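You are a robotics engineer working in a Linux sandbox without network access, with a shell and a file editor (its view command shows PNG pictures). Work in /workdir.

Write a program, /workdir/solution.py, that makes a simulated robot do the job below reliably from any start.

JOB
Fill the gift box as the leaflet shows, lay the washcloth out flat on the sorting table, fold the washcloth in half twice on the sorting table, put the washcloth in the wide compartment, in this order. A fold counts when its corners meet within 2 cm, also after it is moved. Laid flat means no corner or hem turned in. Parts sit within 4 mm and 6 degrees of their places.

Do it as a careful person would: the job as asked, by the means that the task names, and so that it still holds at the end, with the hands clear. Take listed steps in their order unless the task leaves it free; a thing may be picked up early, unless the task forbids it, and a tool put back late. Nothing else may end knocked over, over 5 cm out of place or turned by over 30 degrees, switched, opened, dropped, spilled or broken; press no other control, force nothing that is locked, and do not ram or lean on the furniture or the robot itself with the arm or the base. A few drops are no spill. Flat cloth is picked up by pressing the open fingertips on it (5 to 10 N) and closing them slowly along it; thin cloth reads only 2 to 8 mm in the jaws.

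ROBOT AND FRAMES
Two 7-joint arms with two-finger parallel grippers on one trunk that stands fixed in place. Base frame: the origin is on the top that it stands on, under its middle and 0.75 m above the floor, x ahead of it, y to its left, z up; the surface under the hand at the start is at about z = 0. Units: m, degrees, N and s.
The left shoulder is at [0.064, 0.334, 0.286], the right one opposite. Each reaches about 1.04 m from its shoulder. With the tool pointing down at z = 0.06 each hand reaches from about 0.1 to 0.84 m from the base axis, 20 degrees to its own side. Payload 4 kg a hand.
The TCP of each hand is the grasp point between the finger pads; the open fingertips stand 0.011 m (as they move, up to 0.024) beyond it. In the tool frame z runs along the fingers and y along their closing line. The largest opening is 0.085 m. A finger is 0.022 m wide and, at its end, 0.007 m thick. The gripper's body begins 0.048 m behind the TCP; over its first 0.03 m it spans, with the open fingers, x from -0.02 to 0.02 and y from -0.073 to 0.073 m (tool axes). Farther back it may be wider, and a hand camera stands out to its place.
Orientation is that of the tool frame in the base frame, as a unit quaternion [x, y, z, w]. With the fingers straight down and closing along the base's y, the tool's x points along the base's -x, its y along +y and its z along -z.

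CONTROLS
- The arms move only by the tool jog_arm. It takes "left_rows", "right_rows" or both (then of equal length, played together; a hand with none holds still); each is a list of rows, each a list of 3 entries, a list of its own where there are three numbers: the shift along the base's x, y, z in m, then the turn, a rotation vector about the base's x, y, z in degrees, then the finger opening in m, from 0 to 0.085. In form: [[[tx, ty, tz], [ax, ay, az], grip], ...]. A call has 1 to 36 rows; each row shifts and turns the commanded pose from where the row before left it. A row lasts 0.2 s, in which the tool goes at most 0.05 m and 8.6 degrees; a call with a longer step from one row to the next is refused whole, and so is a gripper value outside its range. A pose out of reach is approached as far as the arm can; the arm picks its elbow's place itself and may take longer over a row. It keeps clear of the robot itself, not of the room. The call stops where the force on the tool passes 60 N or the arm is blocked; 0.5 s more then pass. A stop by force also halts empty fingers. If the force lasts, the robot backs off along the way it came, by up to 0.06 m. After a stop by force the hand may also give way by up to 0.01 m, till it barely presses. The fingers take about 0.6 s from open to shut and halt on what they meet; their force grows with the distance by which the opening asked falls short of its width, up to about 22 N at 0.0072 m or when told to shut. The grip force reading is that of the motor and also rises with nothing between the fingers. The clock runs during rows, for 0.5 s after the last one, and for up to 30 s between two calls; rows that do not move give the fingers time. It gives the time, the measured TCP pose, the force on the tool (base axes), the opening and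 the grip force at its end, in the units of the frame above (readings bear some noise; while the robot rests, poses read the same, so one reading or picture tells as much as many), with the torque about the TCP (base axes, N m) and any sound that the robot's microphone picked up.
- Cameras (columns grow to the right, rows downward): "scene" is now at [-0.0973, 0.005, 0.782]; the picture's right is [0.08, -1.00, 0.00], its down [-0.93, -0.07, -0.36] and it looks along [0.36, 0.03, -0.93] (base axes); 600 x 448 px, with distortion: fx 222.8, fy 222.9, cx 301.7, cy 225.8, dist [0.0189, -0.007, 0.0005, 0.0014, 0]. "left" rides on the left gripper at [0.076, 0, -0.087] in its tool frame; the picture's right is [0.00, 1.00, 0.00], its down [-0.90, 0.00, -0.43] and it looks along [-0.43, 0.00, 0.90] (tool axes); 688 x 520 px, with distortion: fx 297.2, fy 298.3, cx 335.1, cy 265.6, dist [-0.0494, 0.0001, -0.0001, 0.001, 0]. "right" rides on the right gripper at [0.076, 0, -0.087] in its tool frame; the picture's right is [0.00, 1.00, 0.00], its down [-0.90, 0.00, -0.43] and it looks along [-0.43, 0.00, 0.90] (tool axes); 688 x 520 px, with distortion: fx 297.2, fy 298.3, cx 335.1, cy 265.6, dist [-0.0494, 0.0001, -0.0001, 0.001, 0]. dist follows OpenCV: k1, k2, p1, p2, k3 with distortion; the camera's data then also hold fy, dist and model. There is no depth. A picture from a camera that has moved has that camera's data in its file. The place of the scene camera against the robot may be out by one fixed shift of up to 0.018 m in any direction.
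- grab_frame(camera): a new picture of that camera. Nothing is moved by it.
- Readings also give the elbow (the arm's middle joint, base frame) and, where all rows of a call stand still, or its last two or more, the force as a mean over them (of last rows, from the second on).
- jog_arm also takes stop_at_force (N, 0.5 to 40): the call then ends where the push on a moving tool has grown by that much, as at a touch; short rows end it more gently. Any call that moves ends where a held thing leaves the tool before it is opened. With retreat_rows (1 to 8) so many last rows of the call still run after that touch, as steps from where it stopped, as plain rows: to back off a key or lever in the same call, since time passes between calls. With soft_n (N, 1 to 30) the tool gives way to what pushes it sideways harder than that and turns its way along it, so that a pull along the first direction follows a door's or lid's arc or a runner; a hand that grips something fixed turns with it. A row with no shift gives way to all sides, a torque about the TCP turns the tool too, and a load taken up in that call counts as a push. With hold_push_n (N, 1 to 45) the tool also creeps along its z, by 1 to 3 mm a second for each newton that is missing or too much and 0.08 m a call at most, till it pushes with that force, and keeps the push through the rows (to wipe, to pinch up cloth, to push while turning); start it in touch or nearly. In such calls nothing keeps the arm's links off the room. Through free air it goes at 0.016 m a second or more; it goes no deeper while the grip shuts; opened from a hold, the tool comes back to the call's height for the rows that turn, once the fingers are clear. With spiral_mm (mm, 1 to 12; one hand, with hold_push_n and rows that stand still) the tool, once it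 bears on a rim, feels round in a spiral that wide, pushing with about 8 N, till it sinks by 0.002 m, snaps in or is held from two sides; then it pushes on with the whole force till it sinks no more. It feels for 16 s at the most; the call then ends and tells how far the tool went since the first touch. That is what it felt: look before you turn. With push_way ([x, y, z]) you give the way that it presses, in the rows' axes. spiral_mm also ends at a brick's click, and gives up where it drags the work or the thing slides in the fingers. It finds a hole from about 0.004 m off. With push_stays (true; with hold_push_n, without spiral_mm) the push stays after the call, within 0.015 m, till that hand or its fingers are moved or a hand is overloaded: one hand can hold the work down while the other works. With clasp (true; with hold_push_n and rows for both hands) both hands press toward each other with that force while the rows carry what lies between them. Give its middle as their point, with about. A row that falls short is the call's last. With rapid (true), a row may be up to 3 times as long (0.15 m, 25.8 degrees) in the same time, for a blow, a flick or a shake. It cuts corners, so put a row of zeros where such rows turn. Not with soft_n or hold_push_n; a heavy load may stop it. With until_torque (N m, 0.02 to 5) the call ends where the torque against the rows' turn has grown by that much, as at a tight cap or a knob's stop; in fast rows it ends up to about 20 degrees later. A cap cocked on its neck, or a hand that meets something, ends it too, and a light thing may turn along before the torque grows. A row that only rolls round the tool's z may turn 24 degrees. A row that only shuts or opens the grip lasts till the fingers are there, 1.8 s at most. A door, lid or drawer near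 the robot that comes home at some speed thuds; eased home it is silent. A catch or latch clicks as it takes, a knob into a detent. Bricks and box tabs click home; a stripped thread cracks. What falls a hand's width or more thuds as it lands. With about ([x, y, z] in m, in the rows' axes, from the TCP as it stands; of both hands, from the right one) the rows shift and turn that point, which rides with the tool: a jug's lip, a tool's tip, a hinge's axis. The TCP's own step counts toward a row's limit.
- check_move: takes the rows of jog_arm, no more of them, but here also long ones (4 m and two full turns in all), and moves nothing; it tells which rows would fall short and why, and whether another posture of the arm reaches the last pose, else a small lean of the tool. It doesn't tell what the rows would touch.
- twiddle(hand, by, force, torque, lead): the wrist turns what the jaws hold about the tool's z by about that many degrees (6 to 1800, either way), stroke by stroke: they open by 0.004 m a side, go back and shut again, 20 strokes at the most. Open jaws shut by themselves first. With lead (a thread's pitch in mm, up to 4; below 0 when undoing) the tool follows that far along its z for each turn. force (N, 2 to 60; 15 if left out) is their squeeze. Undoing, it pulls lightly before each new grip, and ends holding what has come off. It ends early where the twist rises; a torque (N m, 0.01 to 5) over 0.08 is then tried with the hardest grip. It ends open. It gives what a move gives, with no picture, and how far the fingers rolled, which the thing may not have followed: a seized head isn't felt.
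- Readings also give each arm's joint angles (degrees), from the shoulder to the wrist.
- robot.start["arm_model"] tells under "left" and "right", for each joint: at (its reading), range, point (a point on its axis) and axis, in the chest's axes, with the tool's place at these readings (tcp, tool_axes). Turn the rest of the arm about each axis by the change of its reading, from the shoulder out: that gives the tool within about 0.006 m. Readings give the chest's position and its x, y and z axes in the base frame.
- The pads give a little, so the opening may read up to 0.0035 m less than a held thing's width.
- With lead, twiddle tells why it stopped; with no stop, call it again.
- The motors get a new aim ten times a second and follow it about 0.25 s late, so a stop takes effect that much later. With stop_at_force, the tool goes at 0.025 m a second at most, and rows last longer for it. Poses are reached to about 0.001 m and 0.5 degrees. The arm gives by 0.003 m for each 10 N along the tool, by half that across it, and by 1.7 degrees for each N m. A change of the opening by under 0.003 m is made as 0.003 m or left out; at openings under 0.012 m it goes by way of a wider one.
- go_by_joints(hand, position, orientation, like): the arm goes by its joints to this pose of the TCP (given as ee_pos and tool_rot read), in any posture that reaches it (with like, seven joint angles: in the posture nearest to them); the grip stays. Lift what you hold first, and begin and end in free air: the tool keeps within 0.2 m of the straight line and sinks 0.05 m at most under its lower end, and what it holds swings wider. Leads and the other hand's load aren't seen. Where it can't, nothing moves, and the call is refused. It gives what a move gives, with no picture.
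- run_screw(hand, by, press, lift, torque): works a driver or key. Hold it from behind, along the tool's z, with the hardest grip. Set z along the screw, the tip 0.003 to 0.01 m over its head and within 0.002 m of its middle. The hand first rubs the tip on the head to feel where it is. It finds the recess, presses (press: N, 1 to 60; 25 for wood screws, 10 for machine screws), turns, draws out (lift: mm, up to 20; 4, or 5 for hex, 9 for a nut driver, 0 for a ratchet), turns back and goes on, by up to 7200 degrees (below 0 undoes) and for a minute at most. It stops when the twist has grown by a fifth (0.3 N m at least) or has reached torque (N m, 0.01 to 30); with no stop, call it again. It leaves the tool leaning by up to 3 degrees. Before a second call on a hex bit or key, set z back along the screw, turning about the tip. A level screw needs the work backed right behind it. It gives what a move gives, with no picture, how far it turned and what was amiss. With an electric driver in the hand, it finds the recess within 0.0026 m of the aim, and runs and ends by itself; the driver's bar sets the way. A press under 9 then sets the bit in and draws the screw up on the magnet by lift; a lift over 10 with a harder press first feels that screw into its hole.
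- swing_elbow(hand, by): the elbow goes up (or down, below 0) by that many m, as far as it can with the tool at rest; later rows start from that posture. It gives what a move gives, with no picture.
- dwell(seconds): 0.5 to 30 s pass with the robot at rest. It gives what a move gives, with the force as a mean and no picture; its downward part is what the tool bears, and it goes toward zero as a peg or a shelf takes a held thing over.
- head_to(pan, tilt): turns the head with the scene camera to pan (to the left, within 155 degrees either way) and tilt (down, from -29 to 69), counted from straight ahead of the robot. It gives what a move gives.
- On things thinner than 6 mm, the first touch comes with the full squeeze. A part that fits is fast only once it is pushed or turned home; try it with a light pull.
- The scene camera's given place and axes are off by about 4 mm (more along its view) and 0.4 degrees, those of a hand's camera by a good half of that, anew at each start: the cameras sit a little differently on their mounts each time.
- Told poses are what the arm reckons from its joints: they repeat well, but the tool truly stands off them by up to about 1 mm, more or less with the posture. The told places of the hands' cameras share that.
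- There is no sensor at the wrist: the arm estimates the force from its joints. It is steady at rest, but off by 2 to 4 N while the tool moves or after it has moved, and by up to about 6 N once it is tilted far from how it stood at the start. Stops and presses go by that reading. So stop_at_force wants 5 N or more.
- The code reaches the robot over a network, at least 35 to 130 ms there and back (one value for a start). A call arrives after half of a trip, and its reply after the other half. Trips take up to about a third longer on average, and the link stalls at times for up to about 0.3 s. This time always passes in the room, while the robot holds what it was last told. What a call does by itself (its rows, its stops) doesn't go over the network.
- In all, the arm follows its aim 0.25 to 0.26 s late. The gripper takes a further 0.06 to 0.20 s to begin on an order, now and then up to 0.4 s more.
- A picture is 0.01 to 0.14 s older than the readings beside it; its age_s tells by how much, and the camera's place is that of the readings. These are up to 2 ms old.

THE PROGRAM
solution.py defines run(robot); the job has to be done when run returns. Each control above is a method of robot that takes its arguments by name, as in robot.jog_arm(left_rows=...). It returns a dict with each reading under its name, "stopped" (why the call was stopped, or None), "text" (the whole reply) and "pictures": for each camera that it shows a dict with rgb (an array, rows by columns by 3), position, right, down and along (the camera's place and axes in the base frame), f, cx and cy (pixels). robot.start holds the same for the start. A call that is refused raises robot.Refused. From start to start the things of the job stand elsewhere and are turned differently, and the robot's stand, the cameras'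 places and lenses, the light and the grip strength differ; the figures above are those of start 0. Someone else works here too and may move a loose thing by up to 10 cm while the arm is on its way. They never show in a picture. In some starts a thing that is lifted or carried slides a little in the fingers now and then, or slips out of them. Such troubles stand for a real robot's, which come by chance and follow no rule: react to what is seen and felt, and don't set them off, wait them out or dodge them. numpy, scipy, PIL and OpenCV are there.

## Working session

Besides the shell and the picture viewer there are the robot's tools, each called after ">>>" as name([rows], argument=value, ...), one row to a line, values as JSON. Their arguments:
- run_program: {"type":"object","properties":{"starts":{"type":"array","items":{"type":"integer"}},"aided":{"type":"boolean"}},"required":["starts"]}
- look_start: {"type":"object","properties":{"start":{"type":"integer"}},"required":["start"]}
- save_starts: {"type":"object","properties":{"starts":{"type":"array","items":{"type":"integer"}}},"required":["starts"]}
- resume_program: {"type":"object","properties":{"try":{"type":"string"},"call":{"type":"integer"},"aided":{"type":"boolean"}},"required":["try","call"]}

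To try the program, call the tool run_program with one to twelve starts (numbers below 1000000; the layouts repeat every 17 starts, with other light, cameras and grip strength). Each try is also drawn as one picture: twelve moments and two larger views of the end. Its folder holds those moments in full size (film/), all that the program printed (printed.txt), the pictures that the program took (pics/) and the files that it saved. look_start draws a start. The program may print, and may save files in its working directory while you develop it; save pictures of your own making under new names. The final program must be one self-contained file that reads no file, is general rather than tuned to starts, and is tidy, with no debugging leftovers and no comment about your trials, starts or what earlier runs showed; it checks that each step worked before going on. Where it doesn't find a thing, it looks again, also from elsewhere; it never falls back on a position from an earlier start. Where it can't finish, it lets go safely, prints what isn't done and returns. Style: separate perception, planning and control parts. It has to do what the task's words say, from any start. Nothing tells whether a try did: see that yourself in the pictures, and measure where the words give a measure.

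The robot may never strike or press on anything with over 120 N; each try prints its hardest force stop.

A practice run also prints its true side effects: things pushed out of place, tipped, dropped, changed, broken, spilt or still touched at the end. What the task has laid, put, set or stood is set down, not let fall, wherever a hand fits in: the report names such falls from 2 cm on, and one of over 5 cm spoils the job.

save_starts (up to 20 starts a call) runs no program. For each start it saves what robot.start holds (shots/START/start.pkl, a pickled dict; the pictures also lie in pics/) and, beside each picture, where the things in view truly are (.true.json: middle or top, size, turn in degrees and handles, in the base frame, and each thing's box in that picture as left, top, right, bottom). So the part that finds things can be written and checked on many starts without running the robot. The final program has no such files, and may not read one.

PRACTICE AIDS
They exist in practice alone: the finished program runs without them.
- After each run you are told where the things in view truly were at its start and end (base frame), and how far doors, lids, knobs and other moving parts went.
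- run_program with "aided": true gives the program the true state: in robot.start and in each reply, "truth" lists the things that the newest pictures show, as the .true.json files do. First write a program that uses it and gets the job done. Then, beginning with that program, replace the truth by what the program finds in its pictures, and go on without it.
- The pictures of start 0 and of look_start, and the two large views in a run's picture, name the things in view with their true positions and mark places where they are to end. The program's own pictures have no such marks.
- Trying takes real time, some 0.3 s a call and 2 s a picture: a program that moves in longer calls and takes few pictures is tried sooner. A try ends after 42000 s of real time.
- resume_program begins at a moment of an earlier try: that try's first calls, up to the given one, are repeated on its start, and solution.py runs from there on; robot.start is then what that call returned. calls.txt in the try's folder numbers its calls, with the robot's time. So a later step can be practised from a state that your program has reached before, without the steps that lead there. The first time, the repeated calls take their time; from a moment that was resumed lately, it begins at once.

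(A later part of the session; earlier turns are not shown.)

View /workdir/tmp/m.jpg

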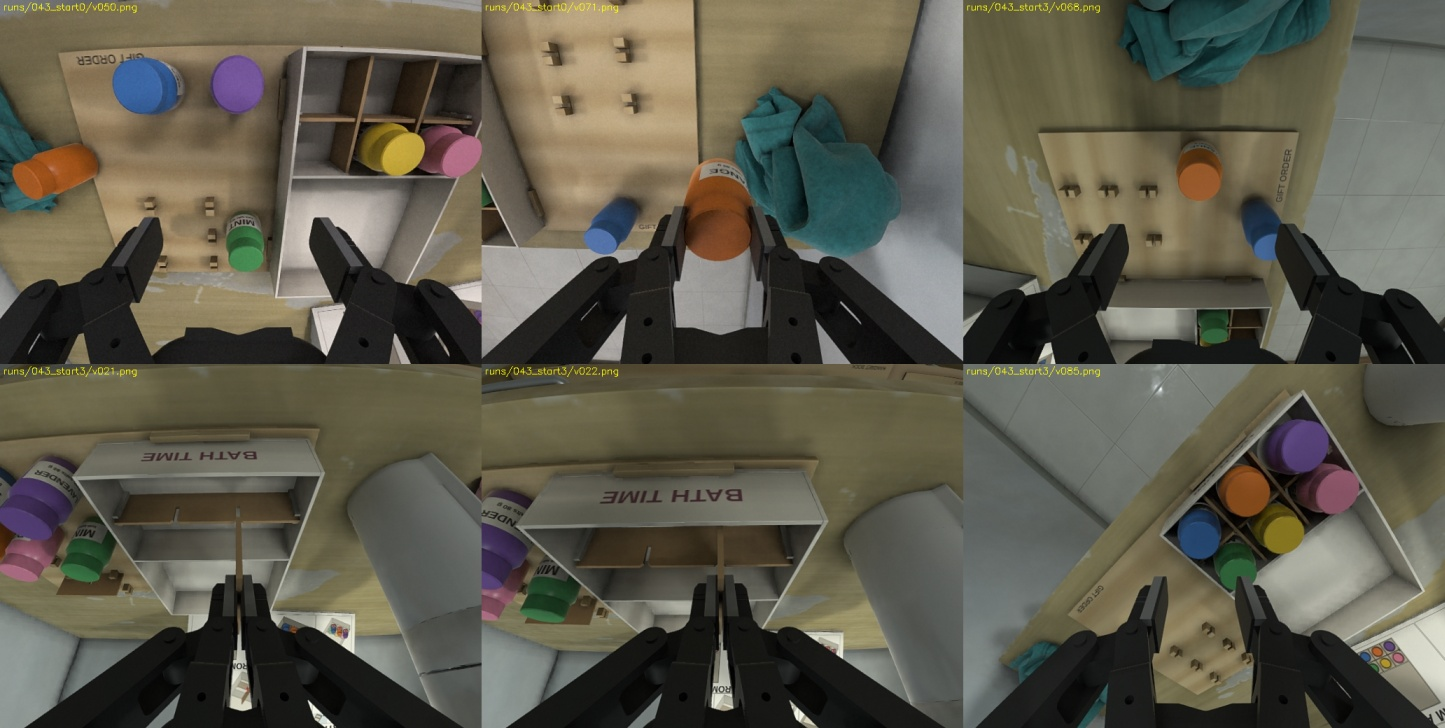

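```bash
cd /workdir; wc -l src/*.py; ls dev tmp | head -100; cat src/a_head.py src/b_geometry.py src/c_control.py
```

```text
   44 src/a_head.py
  135 src/b_geometry.py
  139 src/c_control.py
  113 src/d_view.py
  151 src/e_shapes.py
  121 src/f_parts.py
  146 src/h_cloth_seen.py
  153 src/j_room.py
  133 src/k_box_plan.py
  234 src/k_cloth_plan.py
   79 src/n_worker.py
  137 src/o_box_job.py
  300 src/p_cloth_job.py
   69 src/y_debug.py
 1954 total
dev:
base0.py
build.py
crop.py
data.py
layouts.py
mk.sh
mock.py
mont.py
run_box.py
run_flat.py
sub.py

tmp:
a.png
b.png
c.png
e.py
e1.py
e2.py
e3.py
e4.py
e5.py
e6.py
e7.py
e8.py
e9.py
ed.py
lib.py
m.jpg
m.png
mock
place.py
pre.py
t.py
t1.py
t2.py
t3.py
t4.py
t5.py
t6.py
"""Fill the gift box as its leaflet shows, then flatten, fold and pack the washcloth.

Parts: geometry, control (Arms), perception (views, box, parts, leaflet, cloth), planning
(Room and the plan_* functions) and the job itself. Units are metres, degrees and newtons.
"""
import copy
import itertools
import math
from contextlib import suppress
from dataclasses import dataclass, replace
from functools import cached_property, lru_cache

import cv2
import numpy as np
from scipy import ndimage
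from scipy.optimize import least_squares, linear_sum_assignment
from scipy.spatial.transform import Rotation

HANDS = ("left", "right")
OTHER = {"left": "right", "right": "left"}

# The robot's own build.
SHOULDER = {"left": np.array([0.06, 0.33, 0.286]), "right": np.array([0.06, -0.33, 0.286])}
UPPER_ARM, FOREARM, WRIST_TO_TCP = 0.4208, 0.3143, 0.3095
POST_RADIUS = 0.046
WIDE_OPEN = 0.085
CAMERA_OFFSET, CAMERA_HEIGHT = 0.076, 0.087

# The things of the job.
BOX_HALF = np.array([0.089, 0.1425])
BOX_FLOOR, BOX_RIM, BOX_WALL = 0.010, 0.056, 0.003
DIVIDER, WIDE_MIDDLE, NARROW_MIDDLE = -0.034, 0.0535, -0.0875
BOARD_TOP = 0.006
LONG_STRIP, SHORT_STRIP, STRIP_HEIGHT, STRIP_THICKNESS = 0.170, 0.102, 0.04, 0.003
HOLDER_FLOOR, SLOT_OFFSET = 0.008, 0.029
JAR_RADIUS, JAR_HEIGHT, LID_RADIUS = 0.0225, 0.067, 0.0185
LEAFLET_HALF_WIDTH, LEAFLET_DEPTH, LEAFLET_RIDGE, LEAFLET_HEIGHT = 0.21, 0.193, 0.157, 0.265
CLOTH_SIDE = 0.264


class Failed(Exception):
    """A step did not work out; the text says which."""


# ======================================================================================
# Geometry
# ======================================================================================

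UP = np.array([0.0, 0.0, 1.0])


def unit(angle):
    """Level unit vector at a bearing."""
    return np.array([math.cos(math.radians(angle)), math.sin(math.radians(angle)), 0.0])


def bearing(vector):
    return math.degrees(math.atan2(vector[1], vector[0]))


def wrap(angle, period=360.0):
    return (angle + period / 2) % period - period / 2


def at_height(point, z):
    return np.array([point[0], point[1], z])


def span(a, b):
    """Level distance between two points."""
    return math.hypot(a[0] - b[0], a[1] - b[1])


@dataclass
class Frame:
    """A frame with u along its yaw, v to the left of that and z up.

    `lean` is a level vector: the way its z leans, as long as the angle.
    """
    origin: np.ndarray
    yaw: float
    lean: np.ndarray = (0.0, 0.0, 0.0)

    @property
    def tilt(self):
        return math.hypot(*self.lean)

    @property
    def axes(self):
        level = np.array([unit(self.yaw), unit(self.yaw + 90), UP])
        if not self.tilt:
            return level
        return Rotation.from_rotvec(np.cross(UP, self.lean), degrees=True).apply(level)

    def moved(self, shift, turn=0.0, pitch=0.0, roll=0.0):
        """Shifted along its own axes, turned, and leant toward its u and its v."""
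        return Frame(self.to_base(shift), self.yaw + turn,
                     self.lean + pitch * unit(self.yaw) + roll * unit(self.yaw + 90))

    def at(self, u, v, z=0.0):
        return self.to_base(np.array([u, v, z]))

    def to_base(self, points):
        return self.origin + np.asarray(points) @ self.axes

    def to_local(self, points):
        return (np.asarray(points) - self.origin) @ self.axes.T


def finger_length(opening):
    """How far the fingertips stand beyond the TCP."""
    return 0.024 - 0.013 * (opening / WIDE_OPEN) ** 2


@dataclass
class Pose:
    """A hand that points down, turned by `yaw` and then leant, with its opening.

    The camera sits on the side opposite to `yaw` and the fingers close square to it.
    `lean` is a level vector: the way the fingers point, as long as their angle.
    """
    p: np.ndarray
    yaw: float
    lean: np.ndarray = (0.0, 0.0, 0.0)
    grip: float = 0.0

    @property
    def rot(self):
        tilt = Rotation.from_rotvec(np.cross(self.lean, UP), degrees=True)
        turn = Rotation.from_euler("z", self.yaw, degrees=True)
        return (tilt * turn).as_matrix() @ np.diag([-1.0, 1.0, -1.0])

    @property
    def tip(self):
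        return self.p + self.rot[:, 2] * finger_length(self.grip)

    @classmethod
    def from_tip(cls, tip, yaw, lean=(0.0, 0.0, 0.0), grip=0.0):
        pose = cls(np.asarray(tip, float), yaw, np.asarray(lean, float), grip)
        return pose.shifted(-pose.rot[:, 2] * finger_length(grip))

    @classmethod
    def from_rotation(cls, p, rot, near_yaw, grip):
        way = rot[:, 2]
        lean = unit(bearing(way)) * math.degrees(math.acos(np.clip(-way[2], -1, 1)))
        upright = Rotation.from_rotvec(np.cross(UP, lean), degrees=True).apply(rot[:, 0])
        return cls(np.array(p, float), near_yaw + wrap(bearing(-upright) - near_yaw), lean, grip)

    def shifted(self, by):
        return replace(self, p=self.p + by)

    def raised(self, by):
        return self.shifted(UP * by)

    def opened(self, grip):
        return replace(self, grip=grip)

    def blend(self, other, share):
        def mix(a, b):
            return (1 - share) * np.asarray(a) + share * np.asarray(b)
        return Pose(mix(self.p, other.p), float(mix(self.yaw, other.yaw)),
                    mix(self.lean, other.lean), other.grip)


def turn_between(a, b):
    return Rotation.from_matrix(b.rot @ a.rot.T).as_rotvec(degrees=True)


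def wrist_bearing(hand, pose):
    """Bearing of the wrist from the shoulder; the yaw has one turn of travel from there."""
    return bearing(pose.p - WRIST_TO_TCP * pose.rot[:, 2] - SHOULDER[hand])


def wound(hand, pose):
    """The same pose with its yaw counted within the travel of the last joint."""
    start = wrist_bearing(hand, pose)
    return replace(pose, yaw=start + (pose.yaw - start) % 360)


# ======================================================================================
# Control
# ======================================================================================

class Stopped(Failed):
    """A move ended before its goal."""


class Arms:
    """Moves the hands through poses and keeps the latest readings."""

    ROWS_PER_CALL = 36
    TURN_PER_ROW = 8.0
    ARRIVED = 0.02

    def __init__(self, robot):
        self.robot = robot
        self.reading = robot.start
        self.mount = {camera: np.zeros(6) for camera in (*HANDS, "scene")}
        self.cast = {camera: np.ones(3) for camera in (*HANDS, "scene")}
        self.grip = {hand: min(self.opening(hand), WIDE_OPEN) for hand in HANDS}
        self.yaw = dict.fromkeys(HANDS, 0.0)
        self.yaw = {hand: wound(hand, self.pose(hand)).yaw for hand in HANDS}
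        self.aim = {hand: self.pose(hand) for hand in HANDS}

    def pose(self, hand):
        rot = Rotation.from_quat(self.reading[hand + "_tool_rot"]).as_matrix()
        return Pose.from_rotation(self.reading[hand + "_ee_pos"], rot, self.yaw[hand],
                                  self.grip[hand])

    def commanded(self, hand):
        """Where the next rows start: the last aim, unless the hand is plainly somewhere else."""
        aim, now = self.aim[hand], self.pose(hand)
        near = math.dist(aim.p, now.p) < 0.0012 and np.linalg.norm(turn_between(aim, now)) < 0.7
        return aim.opened(now.grip) if near else now

    def opening(self, hand):
        return self.reading[hand + "_opening"]

    def force(self, hand):
        return np.array(self.reading[hand + "_ft_force"])

    def tips_apart(self):
        return np.linalg.norm(self.pose("left").tip - self.pose("right").tip)

    def look(self, camera):
        reply = self.robot.grab_frame(camera=camera)
        log_picture(self, camera, reply) #DBG
        return View(reply["pictures"][camera], self.cast[camera]).remounted(self.mount[camera])

    def wait(self, seconds):
        self.reading = self.robot.dwell(seconds=seconds)

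    def _steps(self, paths, step):
        """Cut the hands' paths, played leg by leg together, into poses one row apart."""
        steps = {hand: [self.commanded(hand)] for hand in paths}
        for leg in zip(*paths.values()):
            starts = [poses[-1] for poses in steps.values()]
            count = max(math.ceil(max(
                np.linalg.norm(b.p - a.p) / step, 1e-6,
                math.hypot(abs(b.yaw - a.yaw) + 0.1 * np.linalg.norm(np.subtract(b.lean, a.lean)),
                           np.linalg.norm(np.subtract(b.lean, a.lean))) / self.TURN_PER_ROW))
                for a, b in zip(starts, leg))
            for poses, a, b in zip(steps.values(), starts, leg):
                poses += [a.blend(b, (k + 1) / count) for k in range(count)]
        return steps

    @staticmethod
    def _rows(poses):
        return [[(b.p - a.p).tolist(), turn_between(a, b).tolist(), float(b.grip)]
                for a, b in zip(poses, poses[1:])]

    def _play(self, steps, **options):
        """One call. Returns why it ended early, or None."""
        rows = {hand + "_rows": self._rows(poses) for hand, poses in steps.items()}
        self.reading = self.robot.jog_arm(**rows, **options)
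        trouble = self.reading["stopped"]
        for hand, poses in steps.items():
            now = self.pose(hand)
            nearest = min(poses[::-1], key=lambda q: np.linalg.norm(q.p - now.p)
                          + 0.002 * abs(wrap(q.yaw - now.yaw)))
            self.yaw[hand] = nearest.yaw
            self.aim[hand] = self.pose(hand) if trouble else poses[-1]
            self.grip[hand] = nearest.grip if trouble else poses[-1].grip
            slack = 0.3 if "out of reach" in self.reading["text"] else 1.0
            if not trouble and (np.linalg.norm(poses[-1].p - now.p) > self.ARRIVED * slack
                                or np.linalg.norm(turn_between(now, poses[-1])) > 12 * slack):
                trouble = f"the {hand} arm fell short"
        log_jog(self, steps, trouble) #DBG
        return trouble

    def move(self, paths, step=0.045, **options):
        """Follow `paths` ({hand: [poses]}) at `step` metres a row; raises Stopped."""
        steps = self._steps(paths, step)
        for first in range(0, len(next(iter(steps.values()))) - 1, self.ROWS_PER_CALL):
            trouble = self._play({hand: poses[first:first + self.ROWS_PER_CALL + 1]
                                  for hand, poses in steps.items()}, **options)
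            if trouble:
                raise Stopped(trouble)

    def go(self, hand, *poses, step=0.045, **options):
        self.move({hand: list(poses)}, step, **options)

    def probe(self, goals, force=5.0):
        """Creep toward `goals` ({hand: pose}); True if a hand met resistance on the way."""
        paths = {hand: [goal] for hand, goal in goals.items()}
        return bool(self._play(self._steps(paths, 0.02), stop_at_force=force))

    def press(self, hand, poses, force):
        """Play `poses`, one to a row, while the hand bears on what is under it."""
        now = self.pose(hand)
        poses = [pose.shifted(now.p - poses[0].p) for pose in poses]
        rows = [[(b.tip - a.tip).tolist(), [0.0, 0.0, 0.0], float(b.grip)]
                for a, b in zip(poses[:1] * 2 + poses, poses[:1] + poses)]
        self.reading = self.robot.jog_arm(**{hand + "_rows": rows}, hold_push_n=force)
        self.grip[hand] = poses[-1].grip

    def set_grip(self, hand, opening):
        self.go(hand, self.commanded(hand).opened(opening))

    def feel_in(self, hand, force=8.0, width=3.0):
        """Press down and feel around, `width` mm wide, for the way in."""
        self.reading = self.robot.jog_arm(**{hand + "_rows": self._rows([self.pose(hand)] * 4)},
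                                          hold_push_n=force, spiral_mm=width, push_way=[0, 0, -1])
        print("   feel", [l[:260] for l in self.reading["text"].split("\n") if not l.startswith(("left", "right", "chest", "head"))]) #DBG

    def can_follow(self, paths):
        """Ask the robot whether the paths are in reach and clear of its own body."""
        steps = self._steps(paths, 0.045)
        count = len(next(iter(steps.values()))) - 1
        picks = np.unique(np.linspace(0, count, min(count, 24) + 1).round().astype(int))
        rows = {hand + "_rows": self._rows([poses[k] for k in picks])
                for hand, poses in steps.items()}
        text = self.robot.check_move(**rows)["text"] #DBG
        if "every row is in reach" not in text: print("   check:", text[:260]) #DBG
        return "every row is in reach" in text #DBG
        return "every row is in reach" in self.robot.check_move(**rows)["text"]
```

```bash
cd /workdir; cat src/n_worker.py src/o_box_job.py src/k_box_plan.py
```

```text
# ======================================================================================
# The job: getting to know the table
# ======================================================================================

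class Worker:
    """What the steps of the job share: the arms, the room and the ways between places."""

    def __init__(self, arms, room):
        self.arms, self.room = arms, room

    def travel(self, hand, goal, step=0.045):
        self.arms.go(hand, *plan_route(self.room, self.arms.pose(hand), goal), step=step)

    def park(self, hand):
        if span(self.arms.pose(hand).p, PARKED[hand].p) > 0.02:
            self.travel(hand, PARKED[hand])

    def look_from(self, hand, pose):
        self.travel(hand, pose)
        return self.arms.look(hand)

    def look_at(self, hand, target, height, yaws):
        return self.look_from(hand, plan_view(self.room, hand, np.asarray(target), height, yaws))

    def find_leaflet(self):
        """Look from high above, ahead of the robot first and then to the sides."""
        for x, y in ((0.3, -0.13), (0.3, 0.05), (0.4, -0.25), (0.2, -0.1), (0.45, 0.1)):
            view = self.look_at("left", (x, y, 0), 0.5, (225, 180, 270))
            fit = spot_leaflet(view, (x, y))
            if fit:
                self.room.leaflet = fit.frame
                return
        raise Failed("the leaflet is not in sight")


class Survey(Worker):

    def rise(self):
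        """Nothing is known of the table yet, so the hands first go straight up."""
        poses = {hand: self.arms.pose(hand) for hand in HANDS}
        self.arms.move({hand: [pose.raised(max(0.0, 0.36 - pose.p[2]))]
                        for hand, pose in poses.items()})

    def find_box(self):
        """Measure the box; its rim and floor also tell how the right camera sits and tints."""
        for x, y in ((0.38, -0.5), (0.3, -0.35), (0.5, -0.35), (0.25, -0.6), (0.5, -0.6)):
            overview = self.look_at("right", (x, y, 0), 0.45, (45, 90, 135))
            fit = spot_box(overview, (x, y))
            if fit:
                self.room.box = box = fit.frame
                views = [self.look_at("right", box.at(0.02, -0.05, BOX_RIM), height, [box.yaw + turn])
                         for height, turn in ((0.2, 90), (0.17, 180), (0.2, 270))]
                fit = fit_box([overview] + views, box, mount_free=True)
            if fit:
                self.room.box, self.arms.mount["right"] = fit.frame, fit.mount
                self.arms.cast["right"] = white_of(views[0], fit.frame)
                print("box", ab(fit.frame.origin), fit.frame.yaw, fit.agreement, fit.mount) #DBG
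                return
        raise Failed("the gift box is not in sight")

    def adjust_left_camera(self):
        box = self.room.box
        view = self.look_at("left", box.at(0, 0.03, BOX_RIM), 0.24, [box.yaw + 180, box.yaw + 270])
        fit = fit_box([view], box, NO_PLAY, mount_free=True)
        if fit:
            self.arms.mount["left"] = fit.mount
        self.arms.cast["left"] = white_of(view, box)

    def read_leaflet(self):
        for u, height in ((0.1, 0.27), (0.13, 0.23), (-0.1, 0.27), (0.0, 0.33)):
            leaflet = self.room.leaflet
            view = self.look_at("left", leaflet.at(u, 0, 0.04), height, [leaflet.yaw + 270])
            rows = read_plan(view, leaflet)
            if rows:
                return rows
            self.find_leaflet()
        raise Failed("the leaflet's plan could not be read")


# ======================================================================================
# The job: the gift box
# ======================================================================================

class BoxWork(Worker):
    """The right hand puts the parts into the box one by one."""

    # Where to look for parts, in the box's frame: the board first, then all around.
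    VANTAGES = ((0.22, -0.02), (0.25, 0.08), (0.05, -0.05), (0.35, -0.1), (-0.05, 0.1))

    def __init__(self, arms, room):
        super().__init__(arms, room)
        self.placed = []
        self.overview = None

    def note_jars(self, view):
        """Keep track of the jars that are still to be packed."""
        box, packed = self.room.box, [part.colour for part in self.placed]
        for colour in COLOURS.keys() - packed:
            known = self.room.jars.get(colour, box.at(*self.VANTAGES[0]))
            places = [place for place in spot_jars(view, colour) if span(place, known) < 0.3]
            if places:
                place = min(places, key=lambda place: span(place, known))
                self.room.jars[colour] = spot_lid(view, colour, place, 0.071).origin

    def look_around(self, attempt):
        """A picture of the parts from high above; the last one serves for a first attempt."""
        if attempt or self.overview is None:
            box = self.room.box
            target = box.at(*self.VANTAGES[max(0, attempt - 1)])
            self.overview = self.look_at("right", target, 0.4, [box.yaw + 90, box.yaw + 270]), target
            self.note_jars(self.overview[0])
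        return self.overview

    def find_strip(self, part):
        """Measure a strip from beside its middle, where both ends show alike."""
        self.overview = None
        for attempt in range(len(self.VANTAGES) + 1):
            view, target = self.look_around(attempt)
            strip = spot_strip(view, part.length, target, 0.2, self.room.box)
            print("  rough", strip and true_part(part, strip), DBG["strip_fit"].pieces) #DBG
            if strip is None:
                continue
            side = math.copysign(1, strip.to_local(view.position)[1])
            view = self.look_at("right", strip.at(0, side * 0.045), 0.14, [strip.yaw - side * 90])
            strip = fit_strip([view], part.length, strip)
            print("  fine", strip and true_part(part, strip), DBG["strip_fit"].pieces) #DBG
            if strip:
                return strip
        raise Failed(f"the {part.name} is not in sight")

    def find_jar(self, part):
        """Measure a jar's lid from two sides."""
        for attempt in range(len(self.VANTAGES) + 1):
            self.look_around(attempt)
            if part.colour not in self.room.jars:
                continue
            views, lid = [], Frame(self.room.jars[part.colour], 0.0)
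            for turn in (90, 180):
                yaws = [self.room.box.yaw + turn + half for half in (0, 180)]
                views.append(self.look_from("right", plan_hover(self.room, lid.origin, yaws)))
                lid = fit_lid(views, part.colour, spot_lid(views[-1], part.colour, lid.origin, 0.071))
                print("  lid", lid and true_part(part, lid), DBG["lid_fit"].pieces) #DBG
                if lid is None:
                    break
            else:
                if lid.tilt < 6:
                    lid = fit_lid(views, part.colour, Frame(lid.origin, 0.0), (0.01, 0.01, 0.005, 0, 0, 0))
                if lid:
                    return lid
        raise Failed(f"the {part.name} is not in sight")

    def take(self, part, grasp, start):
        """Grip the part; returns the grasp as it came out."""
        arms = self.arms
        pose = grasp.pose(start, grasp.wide)
        self.travel("right", pose.shifted(start.axes[2] * 0.06))
        arms.look("right") #DBG
        arms.go("right", *(pose.shifted(start.axes[2] * by) for by in (0.035, 0.02, 0.008, 0)))
        arms.set_grip("right", 0.0)
        print("  gripped", arms.opening("right"), arms.force("right"), grasp.as_taken(start, arms.pose("right"))) #DBG
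        return grasp.as_taken(start, arms.pose("right"))

    def follow_box(self, view):
        """The box may have been moved; returns by how much its middle has."""
        fit = fit_box([view], self.room.box)
        if fit is None:
            raise Failed("the box is not where it was")
        moved = span(fit.frame.origin, self.room.box.origin)
        print("  box", np.round((fit.frame.origin - self.room.box.origin) * 1e3, 1), "%.2f" % (fit.frame.yaw - self.room.box.yaw), fit.pieces) #DBG
        self.room.box = fit.frame
        return moved

    def set_in(self, part, grasp, end):
        arms = self.arms
        turn = round((end.yaw - part.goal(self.room.box).yaw) / 15) * 15
        self.follow_box(arms.look("right")); print("  above", true_in_hand(part, grasp, end, arms)) #DBG
        end = part.goal(self.room.box).moved((0, 0, 0), turn)
        seat = grasp.pose(end)
        entry = plan_entry(grasp, part, end)
        arms.go("right", entry[0].raised(0.008), *(pose for pose in entry for _ in range(2)), step=0.02)
        arms.look("right"); print("  entered", true_in_hand(part, grasp, end, arms)) #DBG
        arms.probe({"right": seat}, force=7.0)
        print("  seated %.4f" % (arms.pose("right").p[2] - seat.p[2]), arms.force("right"), (arms.reading["stopped"] or "")[:60], [l for l in arms.reading["text"].split("\n") if "sound" in l]) #DBG
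        if arms.pose("right").p[2] - seat.p[2] > 0.003:
            arms.look("right"); print("  stuck", true_in_hand(part, grasp, end, arms)) #DBG
            arms.feel_in("right")
            print("  felt %.4f" % (arms.pose("right").p[2] - seat.p[2])) #DBG
        arms.look("right"); print("  down", true_in_hand(part, grasp, end, arms)) #DBG
        loose = arms.commanded("right").opened(grasp.loose)
        arms.go("right", loose, loose.raised(0.01), loose.raised(0.025), loose.raised(0.09))
        arms.look("right"); print("  placed", true_part(part, end)) #DBG
        if min(math.dist(t["centre"], end.at(0, 0, -part.height / 2)) for t in DBG["truth"][part.name]) > 0.008: raise Failed("misplaced") #DBG

    def pack(self, part):
        seen = self.find_jar(part) if part.colour else self.find_strip(part)
        self.room.jars.pop(part.colour, None)
        grasp, start, end = plan_grasp(self.room, part, seen, part.goal(self.room.box))
        grasp = self.take(part, grasp, start)
        poses = plan_carry(grasp, part, start, end)
        self.arms.go("right", *poses[:2], step=0.025)
        self.arms.look("right"); print("  lifted", true_in_hand(part, grasp, start, self.arms)) #DBG
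        self.arms.go("right", *poses[2:], step=0.035)
        self.set_in(part, grasp, end)
        self.placed.append(part)
        if part.colour:
            self.room.jars[part.colour] = end.origin
        else:
            ends = [end.at(side * part.length / 2, 0) for side in (-1, 1)]
            self.room.partitions.append(tuple(self.room.box.to_local(ends)))

    def fill(self, parts):
        for part in parts:
            print(part.name, "t", self.arms.reading["t"]) #DBG
            self.pack(part)


# ======================================================================================
# Planning: the parts of the gift box
# ======================================================================================

CARRY_HEIGHT = 0.094


@dataclass
class Part:
    """A strip (with a length) or a jar (with a colour), and its place in the box's frame."""
    name: str
    place: tuple
    length: float = 0.0
    colour: str = ""

    @property
    def height(self):
        return JAR_HEIGHT if self.colour else STRIP_HEIGHT

    @property
    def width(self):
        return 2 * LID_RADIUS if self.colour else STRIP_THICKNESS

    def goal(self, box):
        """The frame on its top when it is in its place."""
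        u, v, turn = self.place
        return Frame(box.at(u, v, BOX_FLOOR + self.height), box.yaw + turn)


def plan_parts(rows):
    """The parts in the order of the leaflet; `rows` are the colours that it shows."""
    inner = BOX_HALF - BOX_WALL
    u, v = (inner[0] + SLOT_OFFSET) / 2, (inner[1] + NARROW_MIDDLE) / 2 + 0.0007
    return ([Part("long strip", (0, NARROW_MIDDLE, 0), LONG_STRIP)]
            + [Part("short strip", (side * SLOT_OFFSET, NARROW_MIDDLE, 90), SHORT_STRIP)
               for side in (-1, 1)]
            + [Part(colour + " jar", (column * u, NARROW_MIDDLE + side * v, 0), colour=colour)
               for row, side in zip(rows, (1, -1)) for colour, column in zip(row, (-1, 0, 1))])


@dataclass
class Grasp:
    """The right hand on a part: fingertips `along` its u and `depth` under its top, leant along u."""
    along: float
    depth: float
    lean: float
    width: float

    def pose(self, frame, opening=0.0):
        local = Pose.from_tip((self.along, 0, -self.depth), 0.0, unit(0) * self.lean, self.width)
        return wound("right", Pose.from_rotation(frame.to_base(local.p), frame.axes.T @ local.rot,
                                                 0.0, opening))

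    def as_taken(self, frame, pose):
        """The grasp that a hand at `pose` has on the part at `frame`."""
        tip, way = frame.to_local(pose.opened(self.width).tip), frame.axes @ pose.rot[:, 2]
        return Grasp(tip[0], -tip[2], math.degrees(math.atan2(way[0], -way[2])), self.width)

    @property
    def wide(self):
        """The opening with which the fingers come onto the part."""
        return 0.010 + 1.2 * self.width

    @property
    def loose(self):
        """The opening with which they let go of it."""
        return max(0.013, self.width + 0.005)


def grasp_room(room, grasp, frame, opening):
    """Room around the hand on its way down onto `frame`; negative where it does not reach."""
    poses = [grasp.pose(frame, opening).raised(by) for by in (0, 0.03, 0.09)]
    if not all(in_reach("right", pose) for pose in poses):
        return -1.0
    return room.clearance(*poses, inside=True)


def plan_grasp(room, part, seen, goal):
    """A grasp that fits at both ends, with the part's frames there turned to suit it."""
    turns = range(0, 360, 15 if part.colour else 180)
    alongs = (0.0,) if part.length != SHORT_STRIP else (-0.032, -0.026, -0.02, 0.02, 0.026, 0.032)
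    options = []
    for lean, along, turn in itertools.product(range(-40, 41, 4), alongs, turns):
        depth = 0.016 - 0.011 * abs(math.sin(math.radians(lean)))
        grasp, end = Grasp(along, depth, lean, part.width), goal.moved((0, 0, 0), turn)
        clear = grasp_room(room, grasp, end, grasp.loose)
        if clear > 0.001:
            options.append((abs(lean) + 300 * abs(along) - 2500 * min(clear, 0.008), grasp, end))
    for _, grasp, end in sorted(options, key=lambda option: option[0]):
        starts = [(min(grasp_room(room, grasp, start, grasp.wide), 0.012), start)
                  for start in (replace(seen, yaw=(end if part.colour else seen).yaw + turn)
                                for turn in turns)]
        clear, start = max(starts, key=lambda pair: pair[0] - 1e-5 * abs(
            grasp.pose(pair[1]).yaw - grasp.pose(end).yaw))
        if clear > 0.003:
            print("  grasp", part.name, grasp, "yaws %.0f %.0f" % (grasp.pose(start).yaw, grasp.pose(end).yaw), "room %.4f %.4f" % (clear, grasp_room(room, grasp, end, grasp.loose))) #DBG
            return grasp, start, end
    raise Failed(f"no room to take the {part.name}")


def plan_carry(grasp, part, start, end):
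    """Poses that lift the part, turn it upright and bring it over its place."""
    top = CARRY_HEIGHT + part.height
    first, last = grasp.pose(start), grasp.pose(end)
    turn = last.yaw - first.yaw
    over = [grasp.pose(Frame(at_height((1 - share) * start.origin + share * end.origin, top),
                             start.yaw + turned * turn))
            for share, turned in ((0.0, 0.0), (0.25, 0.5), (0.5, 1.0), (1.0, 1.0))]
    return [first.raised(0.02)] + over


def plan_entry(grasp, part, end):
    """Poses that bring the part's foot under the rim. A strip has hardly any room at its ends,
    so one end dips in first and goes up to its wall before the other follows."""
    rise = BOX_RIM - BOX_FLOOR
    if part.colour:
        return [grasp.pose(end).raised(rise + 0.004)]
    corner, pitch = np.array([-part.length / 2, 0, -part.height]), -math.degrees(0.008 / part.length)
    marks = [(0.003, 0.004, pitch), (0.003, -0.004, pitch), (-0.0008, -0.004, pitch),
             (-0.0008, -0.0045, 0), (0.0, -0.009, 0)]
    return [grasp.pose(end.moved(corner + [along, 0, rise + z], 0, pitch).moved(-corner))
            for along, z, pitch in marks]


def plan_hover(room, lid, yaws):
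    """An open hand above a jar, which its camera then sees at a slant."""
    for yaw in yaws:
        pose = plan_pose(room, "right", lid + UP * 0.075, yaw, grips=(WIDE_OPEN,), most=10)
        if pose:
            return pose
    return plan_view(room, "right", lid, 0.18, yaws)
```

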